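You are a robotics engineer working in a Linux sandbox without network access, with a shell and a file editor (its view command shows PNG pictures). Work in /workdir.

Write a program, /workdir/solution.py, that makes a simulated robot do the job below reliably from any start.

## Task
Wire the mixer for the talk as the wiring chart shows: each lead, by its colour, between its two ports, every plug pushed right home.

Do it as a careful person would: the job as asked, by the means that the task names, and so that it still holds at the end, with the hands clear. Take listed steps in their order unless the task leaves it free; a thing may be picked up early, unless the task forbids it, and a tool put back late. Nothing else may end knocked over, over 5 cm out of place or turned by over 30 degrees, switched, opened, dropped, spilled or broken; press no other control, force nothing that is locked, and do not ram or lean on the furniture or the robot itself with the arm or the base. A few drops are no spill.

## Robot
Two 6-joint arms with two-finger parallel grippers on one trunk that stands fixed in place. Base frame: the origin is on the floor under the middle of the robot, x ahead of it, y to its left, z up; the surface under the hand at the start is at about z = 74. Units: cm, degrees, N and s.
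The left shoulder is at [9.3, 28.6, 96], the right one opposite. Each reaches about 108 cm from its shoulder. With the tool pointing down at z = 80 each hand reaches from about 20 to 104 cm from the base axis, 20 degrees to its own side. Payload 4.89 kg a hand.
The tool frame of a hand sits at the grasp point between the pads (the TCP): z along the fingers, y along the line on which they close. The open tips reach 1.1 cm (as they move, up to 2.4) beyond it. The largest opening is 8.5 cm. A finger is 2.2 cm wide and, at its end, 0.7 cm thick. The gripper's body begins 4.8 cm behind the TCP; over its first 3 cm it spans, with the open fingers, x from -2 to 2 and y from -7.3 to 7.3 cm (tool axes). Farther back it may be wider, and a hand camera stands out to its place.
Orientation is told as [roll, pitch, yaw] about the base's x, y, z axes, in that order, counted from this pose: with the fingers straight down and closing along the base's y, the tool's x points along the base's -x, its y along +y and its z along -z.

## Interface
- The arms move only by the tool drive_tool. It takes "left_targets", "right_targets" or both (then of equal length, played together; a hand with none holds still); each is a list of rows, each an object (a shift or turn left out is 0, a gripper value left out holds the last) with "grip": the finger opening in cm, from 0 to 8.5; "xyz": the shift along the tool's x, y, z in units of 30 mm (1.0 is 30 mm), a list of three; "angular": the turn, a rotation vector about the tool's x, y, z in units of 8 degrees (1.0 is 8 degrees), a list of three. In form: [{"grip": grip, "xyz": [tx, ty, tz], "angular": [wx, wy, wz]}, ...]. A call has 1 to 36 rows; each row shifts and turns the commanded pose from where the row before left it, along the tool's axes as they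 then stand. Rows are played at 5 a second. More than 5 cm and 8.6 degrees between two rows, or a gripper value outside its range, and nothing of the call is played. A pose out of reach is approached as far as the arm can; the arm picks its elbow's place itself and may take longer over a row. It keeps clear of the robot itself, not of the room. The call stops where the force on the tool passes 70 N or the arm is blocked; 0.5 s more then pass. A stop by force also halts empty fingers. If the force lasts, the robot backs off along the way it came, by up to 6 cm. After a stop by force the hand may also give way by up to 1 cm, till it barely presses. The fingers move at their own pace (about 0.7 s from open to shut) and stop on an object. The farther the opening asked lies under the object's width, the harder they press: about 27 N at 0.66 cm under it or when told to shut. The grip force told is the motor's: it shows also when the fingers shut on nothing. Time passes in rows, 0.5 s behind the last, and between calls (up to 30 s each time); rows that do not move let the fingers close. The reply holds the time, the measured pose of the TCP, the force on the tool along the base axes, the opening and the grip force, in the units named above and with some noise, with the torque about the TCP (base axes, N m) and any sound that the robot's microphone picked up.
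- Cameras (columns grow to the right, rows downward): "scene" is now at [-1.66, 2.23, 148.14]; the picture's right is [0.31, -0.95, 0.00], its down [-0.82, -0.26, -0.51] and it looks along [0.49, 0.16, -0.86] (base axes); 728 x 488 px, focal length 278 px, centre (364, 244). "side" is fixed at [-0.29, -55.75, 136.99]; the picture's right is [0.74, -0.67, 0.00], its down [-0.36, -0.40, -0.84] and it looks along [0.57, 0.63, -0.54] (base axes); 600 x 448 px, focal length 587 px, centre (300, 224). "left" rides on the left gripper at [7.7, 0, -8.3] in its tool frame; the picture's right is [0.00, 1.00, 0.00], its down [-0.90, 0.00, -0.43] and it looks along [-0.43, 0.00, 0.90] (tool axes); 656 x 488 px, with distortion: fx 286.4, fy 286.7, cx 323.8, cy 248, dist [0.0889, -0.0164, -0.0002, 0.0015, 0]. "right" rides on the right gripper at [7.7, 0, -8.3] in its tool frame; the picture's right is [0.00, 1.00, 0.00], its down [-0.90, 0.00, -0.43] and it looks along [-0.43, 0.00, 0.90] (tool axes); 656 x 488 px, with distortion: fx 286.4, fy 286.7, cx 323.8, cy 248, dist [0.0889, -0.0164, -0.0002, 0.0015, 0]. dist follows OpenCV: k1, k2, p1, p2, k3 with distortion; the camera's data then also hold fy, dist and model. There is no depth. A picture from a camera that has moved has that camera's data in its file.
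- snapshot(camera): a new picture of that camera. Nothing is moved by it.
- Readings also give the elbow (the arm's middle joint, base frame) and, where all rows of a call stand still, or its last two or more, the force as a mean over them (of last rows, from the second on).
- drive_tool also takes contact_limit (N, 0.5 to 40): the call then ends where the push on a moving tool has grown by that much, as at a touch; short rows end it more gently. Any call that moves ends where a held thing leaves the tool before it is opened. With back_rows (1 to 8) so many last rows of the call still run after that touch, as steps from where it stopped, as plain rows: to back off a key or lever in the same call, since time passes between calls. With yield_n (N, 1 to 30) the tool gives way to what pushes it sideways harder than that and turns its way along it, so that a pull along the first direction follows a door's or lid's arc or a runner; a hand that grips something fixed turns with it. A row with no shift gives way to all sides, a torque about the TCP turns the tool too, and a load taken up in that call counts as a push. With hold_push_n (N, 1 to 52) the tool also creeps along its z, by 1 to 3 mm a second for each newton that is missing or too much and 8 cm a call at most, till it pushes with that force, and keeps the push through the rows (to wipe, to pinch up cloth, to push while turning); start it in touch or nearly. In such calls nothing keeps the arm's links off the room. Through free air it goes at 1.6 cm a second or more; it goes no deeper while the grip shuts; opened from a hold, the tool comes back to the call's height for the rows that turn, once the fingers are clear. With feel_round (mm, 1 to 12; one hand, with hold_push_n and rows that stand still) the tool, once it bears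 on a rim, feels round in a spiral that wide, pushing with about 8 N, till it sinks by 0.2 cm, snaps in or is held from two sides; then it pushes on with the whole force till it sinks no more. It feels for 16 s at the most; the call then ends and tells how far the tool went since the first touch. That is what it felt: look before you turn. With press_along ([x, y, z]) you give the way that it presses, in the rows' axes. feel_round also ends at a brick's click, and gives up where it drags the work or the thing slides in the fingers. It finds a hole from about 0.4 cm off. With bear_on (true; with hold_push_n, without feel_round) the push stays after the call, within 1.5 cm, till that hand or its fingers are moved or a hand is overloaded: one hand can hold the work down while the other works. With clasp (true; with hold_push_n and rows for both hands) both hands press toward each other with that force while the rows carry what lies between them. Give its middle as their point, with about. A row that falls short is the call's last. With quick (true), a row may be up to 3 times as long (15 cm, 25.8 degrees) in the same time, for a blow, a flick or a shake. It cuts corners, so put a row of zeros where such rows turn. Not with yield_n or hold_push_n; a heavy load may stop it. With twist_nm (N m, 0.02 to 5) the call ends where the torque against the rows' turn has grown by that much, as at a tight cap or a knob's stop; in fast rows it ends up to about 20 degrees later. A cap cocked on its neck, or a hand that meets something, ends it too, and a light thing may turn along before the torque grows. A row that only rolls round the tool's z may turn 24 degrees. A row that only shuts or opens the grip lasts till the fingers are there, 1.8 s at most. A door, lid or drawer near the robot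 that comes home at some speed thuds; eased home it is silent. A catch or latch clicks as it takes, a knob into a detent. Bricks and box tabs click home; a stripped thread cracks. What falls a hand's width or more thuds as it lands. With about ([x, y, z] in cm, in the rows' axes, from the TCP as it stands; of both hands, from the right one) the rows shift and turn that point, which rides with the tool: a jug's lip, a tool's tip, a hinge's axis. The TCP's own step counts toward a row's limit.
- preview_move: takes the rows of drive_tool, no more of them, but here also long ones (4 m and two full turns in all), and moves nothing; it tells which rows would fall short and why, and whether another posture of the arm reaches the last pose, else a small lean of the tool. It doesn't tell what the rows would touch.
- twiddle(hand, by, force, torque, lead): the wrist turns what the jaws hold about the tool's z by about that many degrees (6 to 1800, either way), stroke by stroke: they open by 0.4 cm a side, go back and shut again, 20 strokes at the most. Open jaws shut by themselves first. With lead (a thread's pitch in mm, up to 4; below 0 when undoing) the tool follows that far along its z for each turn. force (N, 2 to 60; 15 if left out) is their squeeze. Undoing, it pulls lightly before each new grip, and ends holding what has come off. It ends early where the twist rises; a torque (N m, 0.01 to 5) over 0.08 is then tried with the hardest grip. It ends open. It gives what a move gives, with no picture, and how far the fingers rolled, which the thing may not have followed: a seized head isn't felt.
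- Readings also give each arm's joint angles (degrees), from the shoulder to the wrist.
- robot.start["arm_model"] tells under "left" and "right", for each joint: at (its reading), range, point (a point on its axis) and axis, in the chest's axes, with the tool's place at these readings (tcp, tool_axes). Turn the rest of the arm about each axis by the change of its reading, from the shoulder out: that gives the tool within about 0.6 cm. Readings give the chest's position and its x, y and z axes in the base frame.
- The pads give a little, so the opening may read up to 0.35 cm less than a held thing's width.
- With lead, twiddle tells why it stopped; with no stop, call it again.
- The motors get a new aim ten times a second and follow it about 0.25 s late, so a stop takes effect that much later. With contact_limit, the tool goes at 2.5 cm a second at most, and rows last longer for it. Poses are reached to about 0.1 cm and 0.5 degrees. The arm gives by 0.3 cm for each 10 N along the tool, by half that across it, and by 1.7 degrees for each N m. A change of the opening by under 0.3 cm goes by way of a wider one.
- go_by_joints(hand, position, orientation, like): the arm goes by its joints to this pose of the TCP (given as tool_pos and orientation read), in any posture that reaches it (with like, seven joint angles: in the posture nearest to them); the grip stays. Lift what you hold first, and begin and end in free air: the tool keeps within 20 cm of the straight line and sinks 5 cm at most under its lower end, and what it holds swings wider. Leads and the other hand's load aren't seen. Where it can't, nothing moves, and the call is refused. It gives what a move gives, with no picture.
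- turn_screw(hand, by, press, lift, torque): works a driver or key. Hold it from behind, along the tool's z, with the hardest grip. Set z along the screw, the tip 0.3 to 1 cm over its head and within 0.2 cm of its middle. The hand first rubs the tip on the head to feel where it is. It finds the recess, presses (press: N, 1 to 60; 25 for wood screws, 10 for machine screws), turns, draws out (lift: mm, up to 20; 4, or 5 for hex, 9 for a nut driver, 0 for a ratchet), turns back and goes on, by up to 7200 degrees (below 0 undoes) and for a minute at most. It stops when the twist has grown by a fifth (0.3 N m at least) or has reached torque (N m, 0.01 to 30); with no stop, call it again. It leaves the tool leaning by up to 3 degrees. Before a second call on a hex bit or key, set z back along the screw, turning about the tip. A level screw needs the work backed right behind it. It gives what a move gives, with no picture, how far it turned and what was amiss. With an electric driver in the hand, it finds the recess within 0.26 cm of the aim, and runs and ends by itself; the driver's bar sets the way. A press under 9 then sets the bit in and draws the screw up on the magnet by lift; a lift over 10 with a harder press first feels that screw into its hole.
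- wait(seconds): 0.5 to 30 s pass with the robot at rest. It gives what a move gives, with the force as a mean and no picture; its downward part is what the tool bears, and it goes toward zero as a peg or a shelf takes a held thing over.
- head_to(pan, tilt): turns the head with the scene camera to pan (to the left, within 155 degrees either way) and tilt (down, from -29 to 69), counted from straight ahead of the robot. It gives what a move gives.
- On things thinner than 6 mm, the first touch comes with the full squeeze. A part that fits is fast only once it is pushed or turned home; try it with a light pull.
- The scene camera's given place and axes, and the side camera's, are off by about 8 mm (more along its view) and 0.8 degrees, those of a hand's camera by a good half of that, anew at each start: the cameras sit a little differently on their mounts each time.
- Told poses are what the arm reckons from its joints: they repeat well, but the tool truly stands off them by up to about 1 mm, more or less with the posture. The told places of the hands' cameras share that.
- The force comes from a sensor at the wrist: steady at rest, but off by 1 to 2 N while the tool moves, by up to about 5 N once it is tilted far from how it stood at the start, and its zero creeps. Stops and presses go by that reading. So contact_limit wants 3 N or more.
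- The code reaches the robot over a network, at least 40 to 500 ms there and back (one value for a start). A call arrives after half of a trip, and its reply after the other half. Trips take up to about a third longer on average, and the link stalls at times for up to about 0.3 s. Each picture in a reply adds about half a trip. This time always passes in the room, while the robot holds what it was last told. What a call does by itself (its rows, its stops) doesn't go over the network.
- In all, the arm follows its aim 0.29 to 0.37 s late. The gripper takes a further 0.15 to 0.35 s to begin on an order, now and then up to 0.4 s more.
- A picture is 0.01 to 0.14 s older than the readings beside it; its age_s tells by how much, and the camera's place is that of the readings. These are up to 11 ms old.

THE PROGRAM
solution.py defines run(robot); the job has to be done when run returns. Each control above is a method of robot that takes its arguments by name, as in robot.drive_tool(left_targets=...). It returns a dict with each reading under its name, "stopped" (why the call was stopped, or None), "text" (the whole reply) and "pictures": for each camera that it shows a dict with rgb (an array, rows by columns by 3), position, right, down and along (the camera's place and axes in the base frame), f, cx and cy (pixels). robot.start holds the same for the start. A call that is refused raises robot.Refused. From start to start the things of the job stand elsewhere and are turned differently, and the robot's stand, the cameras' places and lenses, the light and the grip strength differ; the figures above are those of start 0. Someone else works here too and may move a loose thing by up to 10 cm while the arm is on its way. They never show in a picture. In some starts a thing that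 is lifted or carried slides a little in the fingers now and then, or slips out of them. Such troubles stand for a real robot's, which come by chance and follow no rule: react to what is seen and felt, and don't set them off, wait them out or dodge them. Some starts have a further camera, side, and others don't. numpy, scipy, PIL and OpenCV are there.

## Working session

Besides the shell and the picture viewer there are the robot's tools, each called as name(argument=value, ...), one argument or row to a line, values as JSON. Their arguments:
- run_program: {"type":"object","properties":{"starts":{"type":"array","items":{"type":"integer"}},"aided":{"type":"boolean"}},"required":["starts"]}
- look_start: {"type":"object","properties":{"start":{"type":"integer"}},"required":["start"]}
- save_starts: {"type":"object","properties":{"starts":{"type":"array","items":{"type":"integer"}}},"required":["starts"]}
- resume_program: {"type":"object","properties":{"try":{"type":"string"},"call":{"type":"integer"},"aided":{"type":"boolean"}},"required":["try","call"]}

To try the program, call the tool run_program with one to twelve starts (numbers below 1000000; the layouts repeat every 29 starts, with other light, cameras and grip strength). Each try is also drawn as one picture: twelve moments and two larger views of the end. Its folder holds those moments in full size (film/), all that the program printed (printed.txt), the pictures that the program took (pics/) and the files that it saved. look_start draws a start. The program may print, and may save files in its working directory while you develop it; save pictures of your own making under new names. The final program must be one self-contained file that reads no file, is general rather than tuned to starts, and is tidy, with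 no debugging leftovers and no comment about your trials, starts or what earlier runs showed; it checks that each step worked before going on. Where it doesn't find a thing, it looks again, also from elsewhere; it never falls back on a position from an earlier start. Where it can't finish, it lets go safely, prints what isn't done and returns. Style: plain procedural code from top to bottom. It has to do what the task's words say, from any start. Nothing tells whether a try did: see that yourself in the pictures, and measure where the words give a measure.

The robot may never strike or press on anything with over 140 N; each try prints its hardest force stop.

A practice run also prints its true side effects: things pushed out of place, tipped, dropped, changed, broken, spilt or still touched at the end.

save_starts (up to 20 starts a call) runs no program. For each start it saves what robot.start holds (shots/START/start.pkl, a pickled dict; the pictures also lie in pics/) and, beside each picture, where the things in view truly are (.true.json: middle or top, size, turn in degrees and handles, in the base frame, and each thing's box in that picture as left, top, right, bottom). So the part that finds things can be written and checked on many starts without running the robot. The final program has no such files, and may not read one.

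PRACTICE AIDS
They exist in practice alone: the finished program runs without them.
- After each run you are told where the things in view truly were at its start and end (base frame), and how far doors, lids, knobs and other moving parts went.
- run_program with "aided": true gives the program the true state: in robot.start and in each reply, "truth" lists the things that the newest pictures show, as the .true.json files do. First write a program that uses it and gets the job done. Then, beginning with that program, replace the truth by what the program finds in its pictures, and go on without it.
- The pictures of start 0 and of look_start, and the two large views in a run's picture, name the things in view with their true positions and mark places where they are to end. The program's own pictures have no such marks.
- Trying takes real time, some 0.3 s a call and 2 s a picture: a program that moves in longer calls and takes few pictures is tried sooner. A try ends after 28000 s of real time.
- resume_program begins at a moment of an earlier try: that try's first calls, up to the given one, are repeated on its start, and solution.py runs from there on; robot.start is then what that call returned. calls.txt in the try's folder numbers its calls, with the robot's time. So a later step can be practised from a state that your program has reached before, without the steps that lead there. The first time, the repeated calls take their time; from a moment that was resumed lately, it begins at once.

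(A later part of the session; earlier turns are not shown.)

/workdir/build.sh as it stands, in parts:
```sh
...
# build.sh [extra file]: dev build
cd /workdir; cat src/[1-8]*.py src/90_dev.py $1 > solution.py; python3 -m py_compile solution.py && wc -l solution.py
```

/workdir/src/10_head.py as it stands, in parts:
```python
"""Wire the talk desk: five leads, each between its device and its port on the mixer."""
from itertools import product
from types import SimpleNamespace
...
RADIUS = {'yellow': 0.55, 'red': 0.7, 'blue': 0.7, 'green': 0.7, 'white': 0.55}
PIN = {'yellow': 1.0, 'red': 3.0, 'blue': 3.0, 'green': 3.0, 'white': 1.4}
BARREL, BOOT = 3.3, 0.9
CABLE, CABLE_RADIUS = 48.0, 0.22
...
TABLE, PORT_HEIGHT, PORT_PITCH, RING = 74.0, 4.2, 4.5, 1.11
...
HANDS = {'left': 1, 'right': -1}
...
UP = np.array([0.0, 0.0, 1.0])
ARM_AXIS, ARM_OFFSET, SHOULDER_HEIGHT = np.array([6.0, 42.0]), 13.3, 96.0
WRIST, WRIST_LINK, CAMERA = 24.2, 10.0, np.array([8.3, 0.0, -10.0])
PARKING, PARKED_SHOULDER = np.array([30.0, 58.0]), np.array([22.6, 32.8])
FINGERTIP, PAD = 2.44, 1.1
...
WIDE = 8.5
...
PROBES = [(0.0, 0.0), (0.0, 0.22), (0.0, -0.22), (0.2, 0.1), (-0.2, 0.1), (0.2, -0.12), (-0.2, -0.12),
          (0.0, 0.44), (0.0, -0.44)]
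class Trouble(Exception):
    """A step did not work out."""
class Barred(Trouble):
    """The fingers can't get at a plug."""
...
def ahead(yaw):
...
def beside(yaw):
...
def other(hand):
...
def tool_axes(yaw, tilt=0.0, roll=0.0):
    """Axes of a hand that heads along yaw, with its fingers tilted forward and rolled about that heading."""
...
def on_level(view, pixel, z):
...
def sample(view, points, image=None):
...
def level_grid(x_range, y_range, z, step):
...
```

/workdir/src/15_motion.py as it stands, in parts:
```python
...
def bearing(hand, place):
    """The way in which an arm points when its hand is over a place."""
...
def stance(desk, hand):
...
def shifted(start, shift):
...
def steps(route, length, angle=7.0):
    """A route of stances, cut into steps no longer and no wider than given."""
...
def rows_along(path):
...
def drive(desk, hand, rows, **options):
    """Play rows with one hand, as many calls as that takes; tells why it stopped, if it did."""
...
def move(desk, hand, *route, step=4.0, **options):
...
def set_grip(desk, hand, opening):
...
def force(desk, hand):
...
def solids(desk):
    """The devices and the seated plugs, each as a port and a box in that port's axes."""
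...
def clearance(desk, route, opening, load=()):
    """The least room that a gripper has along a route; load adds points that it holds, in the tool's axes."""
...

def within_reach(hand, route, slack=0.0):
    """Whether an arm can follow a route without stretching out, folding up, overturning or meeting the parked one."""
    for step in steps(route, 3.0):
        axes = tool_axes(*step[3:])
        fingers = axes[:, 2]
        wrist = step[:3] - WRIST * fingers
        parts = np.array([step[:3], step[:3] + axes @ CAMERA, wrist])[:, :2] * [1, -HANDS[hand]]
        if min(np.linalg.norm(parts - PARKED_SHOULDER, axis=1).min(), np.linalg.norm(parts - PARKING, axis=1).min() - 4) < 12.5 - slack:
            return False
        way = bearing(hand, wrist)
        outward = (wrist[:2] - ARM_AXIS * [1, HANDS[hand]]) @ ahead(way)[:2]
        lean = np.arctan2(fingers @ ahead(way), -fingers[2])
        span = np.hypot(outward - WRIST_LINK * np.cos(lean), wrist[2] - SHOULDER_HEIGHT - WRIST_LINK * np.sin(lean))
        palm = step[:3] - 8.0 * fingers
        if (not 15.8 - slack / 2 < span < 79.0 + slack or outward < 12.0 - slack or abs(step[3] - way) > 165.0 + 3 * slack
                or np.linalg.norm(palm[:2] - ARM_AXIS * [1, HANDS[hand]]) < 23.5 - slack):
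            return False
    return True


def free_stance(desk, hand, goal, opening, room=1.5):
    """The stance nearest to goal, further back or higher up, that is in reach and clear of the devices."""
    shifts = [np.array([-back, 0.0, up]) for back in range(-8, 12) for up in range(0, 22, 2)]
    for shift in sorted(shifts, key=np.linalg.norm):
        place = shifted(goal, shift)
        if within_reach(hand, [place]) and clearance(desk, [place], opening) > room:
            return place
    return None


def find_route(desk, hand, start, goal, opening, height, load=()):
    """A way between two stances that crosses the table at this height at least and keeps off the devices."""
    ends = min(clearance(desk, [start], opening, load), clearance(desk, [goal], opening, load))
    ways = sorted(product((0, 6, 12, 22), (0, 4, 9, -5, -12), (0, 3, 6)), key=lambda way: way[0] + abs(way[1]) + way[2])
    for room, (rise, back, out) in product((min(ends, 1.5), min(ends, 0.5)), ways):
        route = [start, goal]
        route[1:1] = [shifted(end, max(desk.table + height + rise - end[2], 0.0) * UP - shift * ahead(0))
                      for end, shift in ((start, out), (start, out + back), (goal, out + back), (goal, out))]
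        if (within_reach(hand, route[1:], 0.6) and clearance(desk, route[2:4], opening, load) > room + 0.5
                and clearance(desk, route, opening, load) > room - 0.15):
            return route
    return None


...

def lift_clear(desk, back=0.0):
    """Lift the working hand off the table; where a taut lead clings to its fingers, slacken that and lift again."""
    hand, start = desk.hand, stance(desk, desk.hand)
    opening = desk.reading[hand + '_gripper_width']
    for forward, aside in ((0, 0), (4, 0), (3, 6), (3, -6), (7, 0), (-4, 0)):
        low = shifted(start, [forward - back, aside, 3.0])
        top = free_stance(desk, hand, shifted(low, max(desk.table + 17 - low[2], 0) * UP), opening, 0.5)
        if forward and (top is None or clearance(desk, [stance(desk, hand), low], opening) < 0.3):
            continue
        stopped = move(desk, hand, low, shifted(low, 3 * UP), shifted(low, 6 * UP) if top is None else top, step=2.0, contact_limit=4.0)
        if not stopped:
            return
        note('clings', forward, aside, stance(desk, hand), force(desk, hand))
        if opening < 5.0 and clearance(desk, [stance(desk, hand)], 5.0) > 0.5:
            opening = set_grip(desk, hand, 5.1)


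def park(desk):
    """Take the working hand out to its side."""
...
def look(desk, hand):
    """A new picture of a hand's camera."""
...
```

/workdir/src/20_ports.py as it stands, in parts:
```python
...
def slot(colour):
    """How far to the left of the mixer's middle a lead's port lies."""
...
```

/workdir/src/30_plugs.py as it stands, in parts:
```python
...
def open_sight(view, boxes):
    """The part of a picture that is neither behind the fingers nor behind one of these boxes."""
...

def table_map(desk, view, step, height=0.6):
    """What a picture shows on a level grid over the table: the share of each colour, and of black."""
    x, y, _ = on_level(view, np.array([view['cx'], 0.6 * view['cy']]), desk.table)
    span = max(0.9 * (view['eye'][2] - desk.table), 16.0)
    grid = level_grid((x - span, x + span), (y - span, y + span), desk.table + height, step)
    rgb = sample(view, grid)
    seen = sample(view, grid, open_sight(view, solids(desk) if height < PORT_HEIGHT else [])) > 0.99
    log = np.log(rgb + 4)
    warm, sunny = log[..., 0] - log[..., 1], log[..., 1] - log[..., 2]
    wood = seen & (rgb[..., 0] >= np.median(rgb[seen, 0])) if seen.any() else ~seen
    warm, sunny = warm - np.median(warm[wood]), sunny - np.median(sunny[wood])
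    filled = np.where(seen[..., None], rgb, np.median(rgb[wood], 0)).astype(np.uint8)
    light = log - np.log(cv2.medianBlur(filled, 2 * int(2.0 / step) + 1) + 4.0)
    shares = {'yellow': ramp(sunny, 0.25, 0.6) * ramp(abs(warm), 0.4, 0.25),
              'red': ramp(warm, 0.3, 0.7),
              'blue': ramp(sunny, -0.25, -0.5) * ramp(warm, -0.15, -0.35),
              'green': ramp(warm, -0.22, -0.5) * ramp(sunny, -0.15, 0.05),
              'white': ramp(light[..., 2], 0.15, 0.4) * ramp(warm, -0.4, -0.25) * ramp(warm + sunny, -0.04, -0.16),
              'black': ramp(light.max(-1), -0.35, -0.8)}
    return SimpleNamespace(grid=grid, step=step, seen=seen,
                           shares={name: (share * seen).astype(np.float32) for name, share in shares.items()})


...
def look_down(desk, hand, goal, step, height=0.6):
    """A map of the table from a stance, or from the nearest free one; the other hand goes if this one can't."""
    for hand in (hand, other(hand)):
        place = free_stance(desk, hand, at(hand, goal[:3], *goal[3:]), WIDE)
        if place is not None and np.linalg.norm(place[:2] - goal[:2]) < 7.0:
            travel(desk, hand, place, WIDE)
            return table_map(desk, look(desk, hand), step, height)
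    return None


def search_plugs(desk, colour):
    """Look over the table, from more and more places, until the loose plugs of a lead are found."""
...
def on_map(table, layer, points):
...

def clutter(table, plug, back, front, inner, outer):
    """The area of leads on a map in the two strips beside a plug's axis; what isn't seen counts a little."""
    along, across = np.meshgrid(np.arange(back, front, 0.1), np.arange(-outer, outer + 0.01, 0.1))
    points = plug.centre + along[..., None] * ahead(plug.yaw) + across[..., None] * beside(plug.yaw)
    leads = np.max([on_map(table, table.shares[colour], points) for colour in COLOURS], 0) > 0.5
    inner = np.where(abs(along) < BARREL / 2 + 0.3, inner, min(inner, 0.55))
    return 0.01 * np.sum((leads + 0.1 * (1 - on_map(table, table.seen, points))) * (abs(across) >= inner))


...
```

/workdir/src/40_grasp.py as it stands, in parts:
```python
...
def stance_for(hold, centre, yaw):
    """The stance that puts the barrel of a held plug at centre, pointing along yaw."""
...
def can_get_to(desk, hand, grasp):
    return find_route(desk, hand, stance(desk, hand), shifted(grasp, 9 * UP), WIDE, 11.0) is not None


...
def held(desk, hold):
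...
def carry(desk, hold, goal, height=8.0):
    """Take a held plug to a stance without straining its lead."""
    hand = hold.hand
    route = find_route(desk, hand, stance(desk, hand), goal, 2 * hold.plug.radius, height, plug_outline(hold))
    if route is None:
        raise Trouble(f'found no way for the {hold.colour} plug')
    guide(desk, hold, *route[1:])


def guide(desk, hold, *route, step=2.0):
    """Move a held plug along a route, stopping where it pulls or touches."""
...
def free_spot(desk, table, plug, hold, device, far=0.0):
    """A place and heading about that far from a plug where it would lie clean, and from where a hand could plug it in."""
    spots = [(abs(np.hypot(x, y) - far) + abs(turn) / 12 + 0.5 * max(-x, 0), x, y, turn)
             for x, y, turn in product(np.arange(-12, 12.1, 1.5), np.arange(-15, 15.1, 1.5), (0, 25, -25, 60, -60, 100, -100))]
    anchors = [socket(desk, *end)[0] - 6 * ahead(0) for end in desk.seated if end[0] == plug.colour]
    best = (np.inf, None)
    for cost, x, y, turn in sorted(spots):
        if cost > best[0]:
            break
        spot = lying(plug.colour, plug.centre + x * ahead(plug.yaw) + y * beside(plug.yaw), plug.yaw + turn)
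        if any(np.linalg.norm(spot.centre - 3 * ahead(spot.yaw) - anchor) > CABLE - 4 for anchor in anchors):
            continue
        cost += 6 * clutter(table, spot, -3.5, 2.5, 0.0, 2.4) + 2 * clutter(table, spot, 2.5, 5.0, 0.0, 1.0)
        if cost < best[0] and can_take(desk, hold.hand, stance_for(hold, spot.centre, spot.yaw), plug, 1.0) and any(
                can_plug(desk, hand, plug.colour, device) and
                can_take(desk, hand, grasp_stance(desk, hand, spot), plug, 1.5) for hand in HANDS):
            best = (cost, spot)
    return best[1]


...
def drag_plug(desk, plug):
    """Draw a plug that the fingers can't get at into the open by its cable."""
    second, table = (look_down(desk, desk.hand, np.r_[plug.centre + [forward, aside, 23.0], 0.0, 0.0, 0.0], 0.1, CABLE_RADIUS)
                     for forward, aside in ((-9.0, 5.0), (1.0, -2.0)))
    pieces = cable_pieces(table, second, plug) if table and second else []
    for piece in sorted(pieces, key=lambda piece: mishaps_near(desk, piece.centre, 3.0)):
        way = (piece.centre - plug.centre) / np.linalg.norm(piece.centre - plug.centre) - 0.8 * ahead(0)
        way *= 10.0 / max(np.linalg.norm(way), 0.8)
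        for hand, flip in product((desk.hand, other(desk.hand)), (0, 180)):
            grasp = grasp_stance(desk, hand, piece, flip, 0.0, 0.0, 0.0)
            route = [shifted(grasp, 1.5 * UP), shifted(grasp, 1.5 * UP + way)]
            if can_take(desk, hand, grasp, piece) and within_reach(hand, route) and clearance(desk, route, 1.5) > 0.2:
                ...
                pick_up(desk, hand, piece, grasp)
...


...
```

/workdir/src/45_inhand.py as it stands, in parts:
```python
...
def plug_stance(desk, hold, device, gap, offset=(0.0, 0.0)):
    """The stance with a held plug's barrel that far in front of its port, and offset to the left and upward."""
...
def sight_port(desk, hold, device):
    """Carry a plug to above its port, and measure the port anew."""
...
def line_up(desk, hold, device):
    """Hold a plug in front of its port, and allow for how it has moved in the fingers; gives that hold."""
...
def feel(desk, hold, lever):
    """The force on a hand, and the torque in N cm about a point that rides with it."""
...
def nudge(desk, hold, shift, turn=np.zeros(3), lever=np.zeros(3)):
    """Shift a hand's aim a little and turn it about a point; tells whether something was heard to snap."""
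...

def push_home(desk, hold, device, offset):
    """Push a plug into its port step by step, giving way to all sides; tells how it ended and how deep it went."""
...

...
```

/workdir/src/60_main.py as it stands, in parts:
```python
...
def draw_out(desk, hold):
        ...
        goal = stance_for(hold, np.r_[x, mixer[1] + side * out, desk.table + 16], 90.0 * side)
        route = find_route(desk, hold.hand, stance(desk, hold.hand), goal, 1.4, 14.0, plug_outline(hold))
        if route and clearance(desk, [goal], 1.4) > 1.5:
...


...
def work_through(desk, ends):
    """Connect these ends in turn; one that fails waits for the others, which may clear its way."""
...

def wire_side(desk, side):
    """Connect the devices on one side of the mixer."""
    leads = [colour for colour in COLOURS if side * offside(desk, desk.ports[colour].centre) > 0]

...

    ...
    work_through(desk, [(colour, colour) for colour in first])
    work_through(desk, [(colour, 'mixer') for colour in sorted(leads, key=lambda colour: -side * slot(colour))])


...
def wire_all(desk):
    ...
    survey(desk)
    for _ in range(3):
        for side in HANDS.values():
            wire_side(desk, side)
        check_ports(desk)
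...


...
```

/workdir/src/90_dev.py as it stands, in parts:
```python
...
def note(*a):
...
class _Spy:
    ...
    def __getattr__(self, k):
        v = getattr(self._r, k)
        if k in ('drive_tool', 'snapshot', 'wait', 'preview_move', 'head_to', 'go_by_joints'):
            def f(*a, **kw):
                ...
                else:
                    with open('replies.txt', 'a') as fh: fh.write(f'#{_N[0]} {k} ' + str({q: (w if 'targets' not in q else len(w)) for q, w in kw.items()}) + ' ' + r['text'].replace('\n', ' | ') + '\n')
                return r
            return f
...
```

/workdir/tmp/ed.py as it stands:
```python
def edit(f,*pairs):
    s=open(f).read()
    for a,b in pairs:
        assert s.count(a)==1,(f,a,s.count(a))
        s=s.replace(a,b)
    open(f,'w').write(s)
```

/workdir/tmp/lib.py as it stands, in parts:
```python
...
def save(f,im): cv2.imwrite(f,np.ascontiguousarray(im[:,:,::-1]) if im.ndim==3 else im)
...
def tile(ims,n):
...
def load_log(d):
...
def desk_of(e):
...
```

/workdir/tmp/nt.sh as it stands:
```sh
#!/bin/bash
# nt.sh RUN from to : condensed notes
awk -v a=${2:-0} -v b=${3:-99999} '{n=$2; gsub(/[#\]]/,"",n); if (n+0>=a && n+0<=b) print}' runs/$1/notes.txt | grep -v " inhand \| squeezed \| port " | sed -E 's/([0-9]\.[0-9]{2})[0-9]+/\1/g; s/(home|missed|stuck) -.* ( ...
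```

```bash
cd /workdir && cat > tmp/e1.py <<'E'
exec(open('tmp/ed.py').read())
s=open('src/15_motion.py').read()
a=s.index('def within_reach'); b=s.index('def free_stance')
s=s[:a]+'''def within_reach(hand, route, slack=0.0):
    """Whether an arm can follow a route without stretching out, folding up, overturning or meeting the robot."""
    mirror = np.array([1, HANDS[hand]])
    for step in steps(route, 3.0):
        axes = tool_axes(*step[3:])
        fingers = axes[:, 2]
        palm, wrist = step[:3] - PALM * fingers, step[:3] - WRIST * fingers
        parts = np.array([step[:3], step[:3] + axes @ CAMERA, wrist])[:, :2] * mirror * [1, -1]
        way = bearing(hand, wrist)
        outward = (wrist[:2] - ARM_AXIS * mirror) @ ahead(way)[:2]
        lean = np.arctan2(fingers @ ahead(way), -fingers[2])
        span = np.hypot(outward - WRIST_LINK * np.cos(lean), wrist[2] - SHOULDER_HEIGHT - WRIST_LINK * np.sin(lean))
        margins = (2 * (span - 15.8), 79.0 - span, outward - 12.0, (165.0 - abs(step[3] - way)) / 3,
                   np.linalg.norm(palm[:2] - ARM_AXIS * mirror) - 23.5, max(np.subtract(abs(palm), STAND)),
                   np.linalg.norm(parts - PARKED_SHOULDER, axis=1).min() - 12.5, np.linalg.norm(parts - PARKING, axis=1).min() - 16.5)
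        if min(margins) < -slack:
            return False
    return True


'''+s[b:]
a=s.index('def find_route'); b=s.index('def lift_clear')
s=s[:a]+'''def routes(desk, hand, goal, opening, height=11.0, load=()):
    """Ways for a hand to a stance that cross the table at this height at least and keep off the devices, the shortest first."""
    start = stance(desk, hand)
    ends = min(clearance(desk, [start], opening, load), clearance(desk, [goal], opening, load))
    ways = sorted(product((0, 6, 12, 22), (0, 4, 9, -5, -12), (0, 3, 6)), key=lambda way: way[0] + abs(way[1]) + way[2])
    for room, (rise, back, out) in product((min(ends, 1.5), min(ends, 0.5)), ways):
        route = [start, goal]
        route[1:1] = [shifted(end, max(desk.table + height + rise - end[2], 0.0) * UP - shift * ahead(0))
                      for end, shift in ((start, out), (start, out + back), (goal, out + back), (goal, out))]
        if (within_reach(hand, route[1:], 0.6) and clearance(desk, route[2:4], opening, load) > room + 0.5
                and clearance(desk, route, opening, load) > room - 0.15):
            yield route


def find_route(desk, hand, goal, opening, height=11.0, load=()):
    """The shortest way to a stance that the robot says it can follow, or None."""
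    for route in islice(routes(desk, hand, goal, opening, height, load), 25):
        rows = rows_along(steps(route, 5.0, 12.0))[:36] or [{}]
        if 'fall short' not in desk.robot.preview_move(**{hand + '_targets': rows})['text']:
            return route
    return None


def travel(desk, hand, goal, opening=None):
    """Take an empty hand to a stance above the table, after parking the other one."""
    if desk.hand not in (None, hand):
        park(desk)
    desk.hand = hand
    route = find_route(desk, hand, goal, max(desk.reading[hand + '_gripper_width'], opening or 0.0))
    if route is None:
        raise Barred(f'the {hand} hand has no way to {goal[:3].round().tolist()}')
    rows = rows_along(steps(route, 4.5)) or [{}]
    if opening is not None:
        rows[len(rows) // 2]['grip'] = opening
    if drive(desk, hand, rows) or np.linalg.norm(stance(desk, hand)[:3] - goal[:3]) > 2.0:
        raise Trouble(f'the {hand} hand did not get to {goal[:3].round().tolist()}')


'''+s[b:]
open('src/15_motion.py','w').write(s)
edit('src/10_head.py',('from itertools import product','from itertools import islice, product'),
('WRIST, WRIST_LINK, CAMERA = 24.2,','PALM, WRIST, WRIST_LINK, CAMERA = 8.0, 24.2,'),
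('PARKING, PARKED_SHOULDER = np.array([30.0, 58.0]), np.array([22.6, 32.8])','PARKING, PARKED_SHOULDER, STAND = np.array([30.0, 58.0]), np.array([22.6, 32.8]), (23.0, 26.0, 92.5)'))
edit('src/30_plugs.py',
('''    light = log - np.log(cv2.medianBlur(filled, 2 * int(2.0 / step) + 1) + 4.0)
''','''    window = 2 * int(2.0 / step) + 1
    ground = np.log(cv2.medianBlur(filled, window) + 4.0)
    light, brown = log - ground, ground[..., 0] - ground[..., 2]
    beyond = (brown < np.median(brown[wood]) - 0.35).astype(np.uint8)
    seen &= cv2.morphologyEx(beyond, cv2.MORPH_OPEN, np.ones((window, window), np.uint8)) == 0
'''),
('''            travel(desk, hand, place, WIDE)
            return table_map(desk, look(desk, hand), step, height)
''','''            try:
                travel(desk, hand, place, WIDE)
            except Barred:
                continue
            return table_map(desk, look(desk, hand), step, height)
'''),
('''def clutter(''','''def on_table(table, place):
    """Whether a map shows the table top all round a place."""
    return on_map(table, table.seen, place + 2.0 * np.array([ahead(yaw) for yaw in range(0, 360, 90)])).min() > 0.5


def clutter('''))
edit('src/40_grasp.py',
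('''    return find_route(desk, hand, stance(desk, hand), shifted(grasp, 9 * UP), WIDE, 11.0) is not None''',
 '''    return any(routes(desk, hand, shifted(grasp, 9 * UP), WIDE))'''),
('''find_route(desk, hand, stance(desk, hand), goal, 2 * hold''','''find_route(desk, hand, goal, 2 * hold'''),
('''        if any(np.linalg.norm(spot.centre - 3 * ahead(spot.yaw) - anchor) > CABLE - 4 for anchor in anchors):''',
 '''        taut = any(np.linalg.norm(spot.centre - 3 * ahead(spot.yaw) - anchor) > CABLE - 4 for anchor in anchors)
        if taut or not on_table(table, spot.centre):'''),
('''        way = (piece.centre - plug.centre) / np.linalg.norm(piece.centre - plug.centre) - 0.8 * ahead(0)
        way *= 10.0 / max(np.linalg.norm(way), 0.8)
        for hand, flip in product((desk.hand, other(desk.hand)), (0, 180)):
''','''        middle = np.r_[desk.ports['mixer'].centre[0] - 17.0, piece.centre[1:]]
        way = (piece.centre - plug.centre) / np.linalg.norm(piece.centre - plug.centre) + np.clip((middle - plug.centre) / 8 * ahead(0), -0.8, 0.8)
        way *= 10.0 / max(np.linalg.norm(way), 0.8)
        if not on_table(table, piece.centre + way) and not on_table(second, piece.centre + way):
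            continue
        for hand, flip in product((desk.hand, other(desk.hand)), (0, 180)):
'''))
edit('src/60_main.py',
('''find_route(desk, hold.hand, stance(desk, hold.hand), goal,''','''find_route(desk, hold.hand, goal,'''),
('''def wire_side(desk, side):
    """Connect the devices on one side of the mixer."""''','''def wire_side(desk, side, any_order):
    """Connect the devices on one side of the mixer: the leads go into the devices first, then into the mixer."""'''),
('''    work_through(desk, [(colour, 'mixer') for colour in sorted(leads, key=lambda colour: -side * slot(colour))])
''','''    then = sorted(leads, key=lambda colour: -side * slot(colour))
    work_through(desk, [(colour, 'mixer') for colour in then if any_order or (colour, colour) in desk.seated])
'''),
('''    for _ in range(3):
        for side in HANDS.values():
            wire_side(desk, side)''','''    for turn in range(3):
        for side in HANDS.values():
            wire_side(desk, side, turn > 0 or not desk.drawn and side > 0)'''))
edit('src/90_dev.py',("('drive_tool', 'snapshot', 'wait', 'preview_move', 'head_to', 'go_by_joints')","('drive_tool', 'snapshot', 'wait', 'preview_move', 'head_to', 'go_by_joints')"),
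("""                else:
                    with open('replies.txt'""","""                elif k != 'preview_move' or 'short' in r['text']:
                    with open('replies.txt'"""))
E
python3 tmp/e1.py; cat > tmp/t1.py <<'E'
exec(open('tmp/lib.py').read())
ims=[]
for run,ns in (('020_start224',(776,750,514,441,772,621)),('020_start230',(50,1133)),('020_start228',(50,)),('020_start225',(50,52)),('019_start99',(55,))):
    L=load_log('runs/'+run)
    for n in ns:
        e=min(L,key=lambda e:abs(e['n']-n)); desk=desk_of(e); t=table_map(desk,e['view'],0.12)
        im=sample(e['view'],t.grid).astype(np.uint8); im[~t.seen]=im[~t.seen]//2+np.array([90,0,90],np.uint8)
        ims.append(cv2.resize(im[::-1,::-1],(380,380),interpolation=cv2.INTER_AREA))
save('tmp/a.png',tile(ims,4))
E
python3 tmp/t1.py
```

```text
(no output)
```

View /workdir/tmp/a.png

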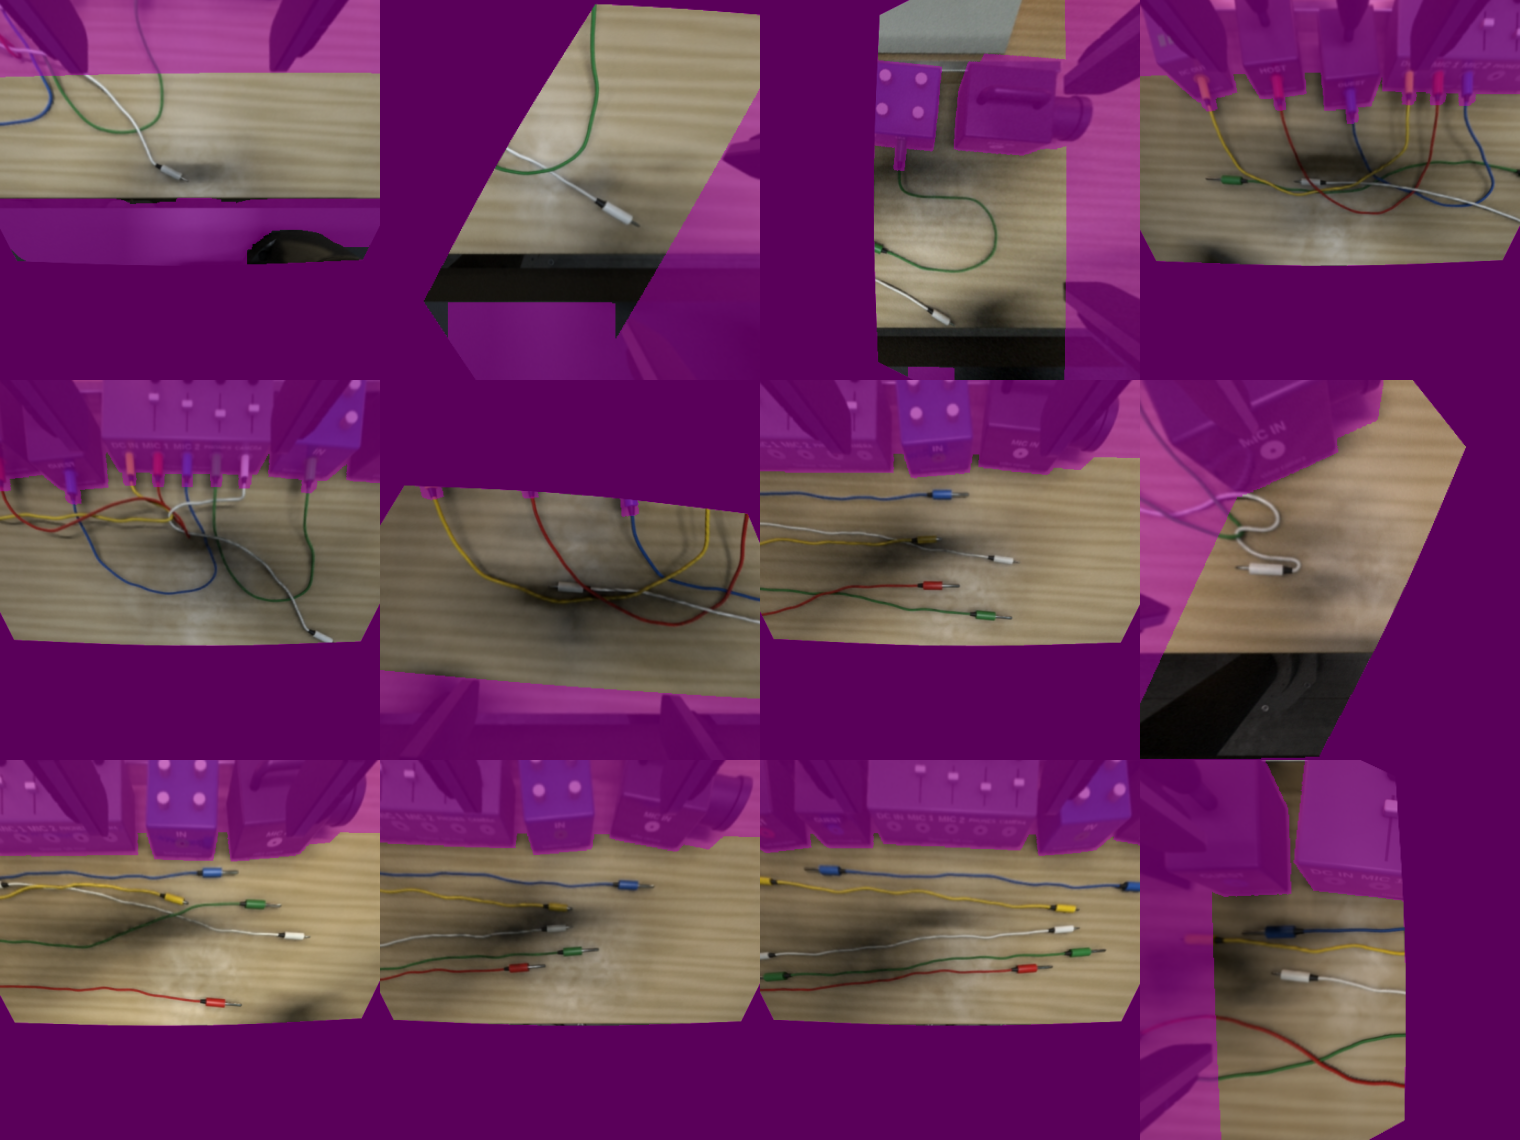

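```bash
cd /workdir && cat > tmp/t1.py <<'E'
exec(open('tmp/lib.py').read())
rows=[]
for run in sorted(glob.glob('runs/020_*')+glob.glob('runs/019_*')):
    L=load_log(run); on=[];off=[]
    for e in L[18::2]:
        if e['view']['axes'][2][2]>-0.85: continue
        desk=desk_of(e); view=e['view']; step=0.24
        x, y, _ = on_level(view, np.array([view['cx'], 0.6 * view['cy']]), desk.table)
        span = max(0.9 * (view['eye'][2] - desk.table), 16.0)
        grid = level_grid((x - span, x + span), (y - span, y + span), desk.table + .6, step)
        rgb = sample(view, grid); seen = sample(view, grid, open_sight(view, solids(desk))) > 0.99
        wood = seen & (rgb[..., 0] >= np.median(rgb[seen, 0]))
        filled = np.where(seen[..., None], rgb, np.median(rgb[wood], 0)).astype(np.uint8)
        w=2*int(2/step)+1
        g=np.log(cv2.medianBlur(filled,w)+4.); g=np.median(g[wood],0)-g
        dark=g[...,0]; de=g[...,0]-g[...,2]
        m=desk.ports['mixer'].centre; rail=61 if m[0]<53 else (66 if m[0]<56.6 else 71)
        ON=seen&(grid[...,0]>rail-40)&(grid[...,0]<rail-16)&(abs(grid[...,1]-m[1])<45); OFF=seen&(grid[...,0]<rail-44)&(grid[...,0]>rail-50)
        sc=[cv2.morphologyEx(s.astype(np.float32),cv2.MORPH_OPEN,np.ones((w//2,w//2),np.uint8)) for s in (dark,de,dark+3*de)]
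        if ON.any(): on.append([s[ON].max() for s in sc])
        if OFF.sum()>200: off.append([np.percentile(s[OFF],15) for s in sc])
    print(run[-8:],'on max',np.max(on,0).round(2),'off',len(off),np.min(off,0).round(2) if off else '',np.median(off,0).round(2) if off else '')
    del L
E
python3 tmp/t1.py
```

```text
start101 on max [1.45 0.45 2.1 ] off 2 [ 1.42 -0.02  2.33] [ 1.47 -0.01  2.36]
start102 on max [1.42 0.19 1.53] off 3 [ 1.42 -0.17  1.21] [ 1.58 -0.1   1.53]
start103 on max [1.28 0.21 1.68] off 3 [ 1.43 -0.12  1.96] [ 1.47 -0.09  2.02]
start104 on max [1.13 0.22 1.46] off 6 [0. 0. 0.] [1.19 0.23 1.99]
start105 on max [1.12 0.33 2.08] off 6 [ 1.01 -0.11  1.85] [ 1.39 -0.04  2.11]
start106 on max [1.34 0.2  1.55] off 3 [ 1.34 -0.07  2.11] [1.45 0.23 2.17]
_start98 on max [1.91 0.23 2.02] off 10 [ 1.06 -0.05  1.93] [1.33 0.05 2.11]
_start99 on max [1.24 0.32 1.59] off 5 [ 0.   -0.17  0.03] [ 1.65 -0.12  1.55]
start216 on max [1.42 0.31 2.05] off 39 [ 1.33 -0.17  1.72] [1.39 0.22 2.23]
start223 on max [1.49 0.34 2.28] off 4 [ 1.8  -0.21  1.28] [ 1.96 -0.15  1.49]
start224 on max [1.4  0.33 1.71] off 21 [ 0.82 -0.21  1.16] [ 1.31 -0.09  1.43]
start225 on max [1.31 0.2  1.55] off 7 [ 0.89 -0.08  1.91] [ 1.45 -0.02  2.18]
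start226 on max [1.53 0.19 2.03] off 5 [ 0.7  -0.07  1.77] [1.48 0.   2.27]
start227 on max [1.3  0.33 1.83] off 4 [ 1.46 -0.19  1.34] [ 1.74 -0.16  1.41]
start228 on max [1.51 0.29 1.94] off 4 [ 0.95 -0.11  1.31] [ 1.58 -0.1   1.57]
start229 on max [1.52 0.2  1.48] off 2 [ 1.09 -0.01  1.92] [1.26 0.13 2.15]
start230 on max [1.32 0.34 1.95] off 29 [-0.01 -0.37 -0.6 ] [1.36 0.06 2.13]
start231 on max [2.27 0.31 2.38] off 2 [ 1.53 -0.1   1.77] [ 1.67 -0.1   1.82]
```

```bash
cd /workdir && cat > tmp/e1.py <<'E'
exec(open('tmp/ed.py').read())
edit('src/30_plugs.py',
('''    window = 2 * int(2.0 / step) + 1
    ground = np.log(cv2.medianBlur(filled, window) + 4.0)
    light, brown = log - ground, ground[..., 0] - ground[..., 2]
    beyond = (brown < np.median(brown[wood]) - 0.35).astype(np.uint8)
    seen &= cv2.morphologyEx(beyond, cv2.MORPH_OPEN, np.ones((window, window), np.uint8)) == 0
''','''    ground = np.log(cv2.medianBlur(filled, 2 * int(2.0 / step) + 1) + 4.0)
    light = log - ground
    seen[:front_edge(desk, grid, ground[..., 0], step)] = False
'''),
('''def table_map(''','''def front_edge(desk, grid, ground, step):
    """The row of a map at which the table top begins, going by a long, sharp rise in brightness."""
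    width = round(0.7 / step)
    length = step * np.sum(ground[width:] - ground[:-width] > 0.45, axis=1)
    rows = np.flatnonzero((length > 7.0) & (grid[width:, 0, 0] < desk.ports['mixer'].centre[0] - 25.0))
    return rows.max() if len(rows) else 0


def table_map('''))
E
python3 tmp/e1.py; cat > tmp/t1.py <<'E'
exec(open('tmp/lib.py').read())
fe=front_edge
def front_edge(desk,grid,ground,step):
    r=fe(desk,grid,ground,step)
    if r: got.append(grid[r,0,0])
    return r
for run in sorted(glob.glob('runs/020_*')+glob.glob('runs/019_*'))[::2]:
    L=load_log(run); got=[]; miss=0
    for e in L[18::2]:
        if e['view']['axes'][2][2]>-0.85: continue
        desk=desk_of(e); n=len(got); t=table_map(desk,e['view'],0.12)
        m=desk.ports['mixer'].centre; rail=61 if m[0]<53 else (66 if m[0]<56.6 else 71)
        if n==len(got) and (t.seen&(t.grid[...,0]<rail-44)).sum()*.0144>15: miss+=1
    print(run[-8:],rail,len(got),np.round([min(got),np.median(got),max(got)],1) if got else '', 'missed',miss)
    del L
E
python3 tmp/t1.py
```

```text
start101 66 2 [23.3 23.4 23.5] missed 0
start103 66 5 [23.2 23.5 23.7] missed 0
start105 71 7 [28.4 28.5 28.8] missed 0
_start98 66 11 [23.  23.3 23.7] missed 0
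start216 71 40 [28.4 28.5 28.8] missed 0
start224 61 21 [18.1 18.5 18.7] missed 0
start226 71 5 [28.1 28.2 28.3] missed 0
start228 61 6 [18.3 18.6 18.7] missed 0
start230 71 30 [27.5 28.1 28.5] missed 0
```

```bash
cd /workdir && python3 - <<'E'
import re,glob,collections
import numpy as np
D=collections.defaultdict(list)
for f in glob.glob('runs/0[12][790]_*/notes.txt'):
    for l in open(f):
        m=re.match(r'\S+ \S+ (\w+) (\w+) \(.*?\) home (.*) (\S+) SNAP',l)
        if m:
            p=[(float(a),float(b)) for a,b in re.findall(r'(-?\d+\.\d+):(-?\d+)\(',m.group(3))]
            D[m.group(1),m.group(2)=='mixer'].append((float(m.group(4)),max(b for a,b in p),p[-1][0],sum(b>14.5 for a,b in p)))
for k,v in sorted(D.items()):
    v=np.array(v); print(k,len(v),'snap',np.percentile(v[:,0],[0,50,90,100]).round(2),'maxF',np.percentile(v[:,1],[0,50,90,100]),'last>0.35:',(v[:,2]>.35).sum(),'n>14.5',v[:,3].max())
E
grep -h "home" runs/0[12][790]_*/notes.txt | awk '{for(i=1;i<=NF;i++) if($i=="SNAP" && $(i-1)>0.6) print}' | sed -E 's/\[[-0-9.,]+\]//g; s/home .* (-1\.[2-4][0-9]:)/home \1/' | cut -c1-520 | head -5
```

```text
('blue', False) 24 snap [-0.24 -0.08  0.07  0.21] maxF [10.  11.  13.7 17. ] last>0.35: 0 n>14.5 1.0
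('blue', True) 24 snap [-0.26  0.04  0.17  0.25] maxF [10. 11. 13. 17.] last>0.35: 0 n>14.5 2.0
('green', False) 23 snap [-0.04  0.12  0.52  1.53] maxF [ 9. 11. 12. 15.] last>0.35: 3 n>14.5 1.0
('green', True) 23 snap [-0.18  0.01  0.15  0.24] maxF [10.  12.  12.8 14. ] last>0.35: 0 n>14.5 0.0
('red', False) 24 snap [-0.22 -0.11 -0.02  0.17] maxF [ 9.  11.5 13.  14. ] last>0.35: 0 n>14.5 0.0
('red', True) 24 snap [-0.21  0.    0.12  0.27] maxF [ 9.  11.  13.7 17. ] last>0.35: 0 n>14.5 1.0
('white', False) 22 snap [-0.07  0.15  0.68  1.06] maxF [ 9.  12.  16.9 27. ] last>0.35: 3 n>14.5 7.0
('white', True) 23 snap [-0.15  0.06  0.21  0.43] maxF [10.  12.  13.8 16. ] last>0.35: 0 n>14.5 1.0
('yellow', False) 23 snap [-0.17 -0.06  0.01  0.38] maxF [ 9. 11. 12. 13.] last>0.35: 0 n>14.5 0.0
('yellow', True) 22 snap [-0.18  0.    0.13  0.21] maxF [ 8. 11. 12. 12.] last>0.35: 0 n>14.5 0.0
[680s #385] white white (0.0, 0.0) home -1.40:1(-0,0) -1.16:1(-1,0) -1.04:1(-1,0) -0.87:2(0,1) -0.78:4(0,2) -0.69:5(-1,1) -0.54:4(-1,3) -0.48:4(-1,5) -0.39:5(2,3) -0.34:6(-1,4) -0.31:8(-1,6) -0.24:10(1,6) -0.19:14(-0,6) -0.03:13(1,5) 0.03:17(0,6) 0.28:13(1,6) 0.37:16(-0,9) 0.54:14(0,7) 0.54:16(0,9) 0.72 SNAP 14 turned [-0.0, 1.6, -0.09]
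[807s #456] green green (0.0, 0.22) home -1.20:2(-1,2) -1.16:5(2,2) -1.08:8(-0,3) -0.97:9(-0,4) -0.72:7(-0,2) -0.67:8(1,4) -0.38:5(1,3) -0.36:8(-1,7) -0.22:7(-1,6) 0.02:6(1,4) 0.11:8(-0,7) 0.23:8(-0,7) 0.31:11(-0,6) 0.59:8(-0,7) 0.69:9(1,8) 0.73:9(-1,9) 0.78:8(1,10) 1.03:9(-1,11) 1.08:12(1,13) 1.20 SNAP 12 turned [-0.17, -3.5, -0.1]
[945s #528] white white (0.0, 0.0) home -1.26:0(-1,-1) -1.17:-0(-1,-1) -1.00:1(-2,1) -0.89:3(-1,3) -0.73:4(0,1) -0.59:3(0,0) -0.48:8(-1,4) -0.48:8(0,4) -0.43:10(1,6) -0.36:13(-2,6) -0.33:16(-2,7) -0.08:13(-1,3) -0.08:14(-0,6) 0.13:12(1,5) 0.30:13(0,6) 0.60:9(1,3) 0.60:10(0,7) 0.60:13(-0,11) 0.60:20(-2,10) 0.63:22(0,11) 0.71:24(-0,10) 0.89:24(-3,10) 0.91:24(-2,10) 0.97:27(-1,13) 1.06 SNAP 29 turned [-0.03, -6.07, -0.1]
[1122s #558] green green (0.0, 0.0) home -1.46:7(1,2) -1.10:6(-1,1) -1.05:9(0,4) -0.92:13(1,6) -0.71:9(-1,3) -0.65:13(2,6) -0.47:11(1,4) -0.27:12(-1,5) 0.06:6(1,4) 0.06:9(1,7) 0.19:11(-0,7) 0.33:12(1,7) 0.54:12(0,8) 0.55:12(-0,10) 0.72:14(1,13) 0.95:12(-1,10) 0.95:13(0,13) 1.11:15(0,14) 1.32:14(1,13) 1.53 SNAP 13 turned [-0.15, 0.78, -0.19]
[757s #412] white white (0.0, 0.0) home -1.33:0(0,-0) -1.17:1(1,-0) -1.04:2(1,0) -0.87:3(1,2) -0.77:4(1,2) -0.58:3(-0,1) -0.47:5(-0,0) -0.40:5(1,3) -0.37:7(-1,6) -0.30:9(-0,4) -0.26:13(-0,7) -0.06:11(1,3) -0.06:15(0,8) 0.09:17(2,7) 0.26:15(2,5) 0.40:15(2,6) 0.41:17(0,8) 0.53:18(1,10) 1.05 SNAP 8 turned [0.18, 1.2, 0.19]
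```

```bash
cd /workdir && cat > tmp/e1.py <<'E'
s=open('src/45_inhand.py').read()
a=s.index('def push_home')
s=s[:a]+'''def regrip(desk, hold, slid):
    """Let go of a plug that stands in its socket, and take it again level and further back by as much as it slid."""
    now = stance(desk, hold.hand)
    yaw = now[3] - hold.turn
    centre = now[:3] + tool_axes(*now[3:]) @ hold.centre - slid * ahead(yaw)
    set_grip(desk, hold.hand, 2 * hold.plug.radius + 0.6)
    move(desk, hold.hand, stance_for(hold, np.r_[centre[:2], desk.table + PORT_HEIGHT], yaw))
    set_grip(desk, hold.hand, 0.0)


def push_home(desk, hold, device, offset):
    """Push a plug into its port step by step, giving way to all sides; tells how it ended and how deep it went.

    Bearing down on the socket keeps a light device from sliding away while the plug passes the catch. If the
    device slides even so, the plug goes on without side load until the rail behind the device holds against it.
    """
    hand, pin, yaw = hold.hand, PIN[hold.colour], desk.ports[device].yaw
    axes = np.array([ahead(yaw), beside(yaw), UP])
    home = plug_stance(desk, hold, device, 0.0, offset)
    tip, lever = (hold.centre + (BARREL / 2 + part * pin) * hold.axis for part in (1.0, 0.6))

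    def tip_error():
        now = stance(desk, hand)
        return axes @ (now[:3] + tool_axes(*now[3:]) @ tip - home[:3] - tool_axes(*home[3:]) @ tip)

    guide(desk, hold, shifted(home, -(pin + 0.45) * axes[0]), step=0.5)
    drive(desk, hand, [{}, {}])
    rest = feel(desk, hold, lever)
    line = []
    result, bearing_down, easy_depth, regrips = 'stuck', True, -pin, 0
    for _ in range(90):
        depth, aside = tip_error()[0], tip_error()[1:]
        (pull, sideways, down), twist = (feel(desk, hold, lever) - rest) @ axes.T
        line.append(f"{depth:.2f}:{-pull:.0f}({sideways:.0f},{down:.0f})" + (f'[{aside[0]:.2f},{aside[1]:.2f}]' if depth < 0.3 - pin else f'[{twist[1]:.0f},{twist[2]:.0f}]' if abs(twist[1:]).max() > 12 else ''))
        if depth < max(0.4 - pin, -1.5) and -pull > (6.0 if depth < 0.22 - pin else 9.0):
            result = 'missed'
            break
        easy_depth = depth if -pull < 14.5 else easy_depth
        if -pull > 25.0 or depth > easy_depth + 0.6:
            regrips += 1
            if regrips > 2:
                break
            regrip(desk, hold, depth - easy_depth)
            line.append('REGRIP')
            bearing_down = False
            continue
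        if depth > 10.0 or not held(desk, hold):
            break
        bearing_down &= depth < 0.35 and (-pull < 14.5 or depth < -0.1)
        step, turn = 0.3 if 0.5 - pin < depth < -1.4 or depth > 0.35 and -pull < 8.5 else 0.17, np.zeros(3)
        if depth < 0.15 - pin and -pull < 1.5:
            give = -0.7 * aside
        else:
            wanted = np.interp(depth, [-1.3, -0.5], [2.0, 7.0]) if bearing_down and -pull > 4.0 and depth > 0.25 - pin else 0.5
            give = np.array([0.012 * sideways, 0.02 * (down - wanted)])
            step *= 0.3 if abs(wanted - down) > 3.0 else 1.0
            turn[1:] = 0.07 * (twist - np.clip(twist, -10, 10))[1:] * (abs(stance(desk, hand) - home)[[4, 3]] < [4, 20])
        if nudge(desk, hold, np.r_[step, np.clip(give, -0.09, 0.09)] @ axes, turn @ axes, lever):
            nudge(desk, hold, 0.12 * axes[0])
            depth, result = tip_error()[0] - 0.1, 'home'
            line.append(f'{depth:.2f} SNAP {-(feel(desk, hold, lever) - rest)[0] @ axes[0]:.0f}')
            break
    note(hold.colour, device, offset, result, ' '.join(line), 'turned', (stance(desk, hand) - home)[3:])
    for _ in range(5):
        load = axes @ (feel(desk, hold, lever) - rest)[0]
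        if np.linalg.norm(load) > 3.0 and result != 'missed':
            nudge(desk, hold, np.clip(load * [0.014, 0.012, 0.02], -0.2, 0.2) @ axes)
    return result, depth


def plug_in(desk, hold, device):
    """Seat a held plug in its port, feeling round for the hole if it misses, and let go of it."""
    hand, colour = hold.hand, hold.colour
    sight_port(desk, hold, device)
    port = desk.ports[device]
    for count, offset in enumerate(PROBES):
        if count % 3 == 0:
            aimed = line_up(desk, hold, device)
        result, depth = push_home(desk, aimed, device, offset)
        way = ahead(port.yaw)
        if result == 'home':
            if depth > 2.5:
                # The device has slid: it is drawn back to its place by the seated plug.
                before = stance(desk, hand)
                move(desk, hand, shifted(before, -(depth - 0.5) * way), step=0.3, contact_limit=9.0)
                note('drawn back', before, stance(desk, hand), force(desk, hand), desk.reading['text'][-100:])
                depth += (stance(desk, hand) - before)[:3] @ way
            port.centre = port.centre + max(depth - 0.1, 0.0) * way
            desk.seated.add((colour, device))
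            set_grip(desk, hand, 2 * RADIUS[colour] + 1.2)
            desk.hold = None
            return lift_clear(desk, 0.6)
        if result == 'stuck':
            move(desk, hand, shifted(stance(desk, hand), -(depth + PIN[colour] + 0.8) * way), step=0.4)
            break
        nudge(desk, hold, -(depth + PIN[colour] + 0.6) * way)
    raise Trouble(f'the {colour} plug did not go home')
'''
open('src/45_inhand.py','w').write(s)
E
python3 tmp/e1.py; bash tmp/nt.sh 020_start230 370 398 | cut -c1-150; python3 tmp/resume.py 020_start230 383 "desk.drawn=set(); connect(desk,'white','white',2); check_ports(desk)"; sed -n 378,386p runs/020_start230/calls.txt | cut -c1-100
```

```text
[634s #375] blue mixer (0.0, 0.0) home .. 0.02:11(-1,5) 0.17 SNAP 12
[648s #384] search green [([34.6, -25.8], -94, 1.12), ([40.4, 26.7], 84, 0.96)]
[652s #386] search white [([44.3, -28.9], -98, 1.19), ([52.6, 23.7], 81, 1.08)]
[652s #386] search white [([44.3, -28.9], -98, 1.19), ([52.6, 23.7], 81, 1.08)]
[657s #388] inspect white [44.17, -28.72, 74.57] -99.0 1.15 clean True 0.0
[673s #395] pick white right [44.29, -27.97, 76.61, -99.0, 15.0, 0.0] above 0.01 gap 0.07 width 1.12 F [-0.5, -0.9, -0.5] 6.3 hold [-0.15, 0.0, 2.3]
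[693s #398] drawn out [41.78, -59.89, 92.15, -89.93, 15.5, -0.1] None [41.72, -60.01, 92.05, -90.28, 15.2, -0.29]
382 right {('yellow', 'mixer'), ('yellow', 'yellow'), ('red', 'red'), ('blue', 'mixer'), ('red', 'mixer'), ('blue', 'blue')}
378 636.6 s drive_tool
379 638.1 s drive_tool
380 643.0 s drive_tool
381 645.2 s drive_tool
382 645.2 s snapshot
383 648.5 s drive_tool
384 648.6 s snapshot
385 652.0 s drive_tool
386 652.1 s snapshot
```

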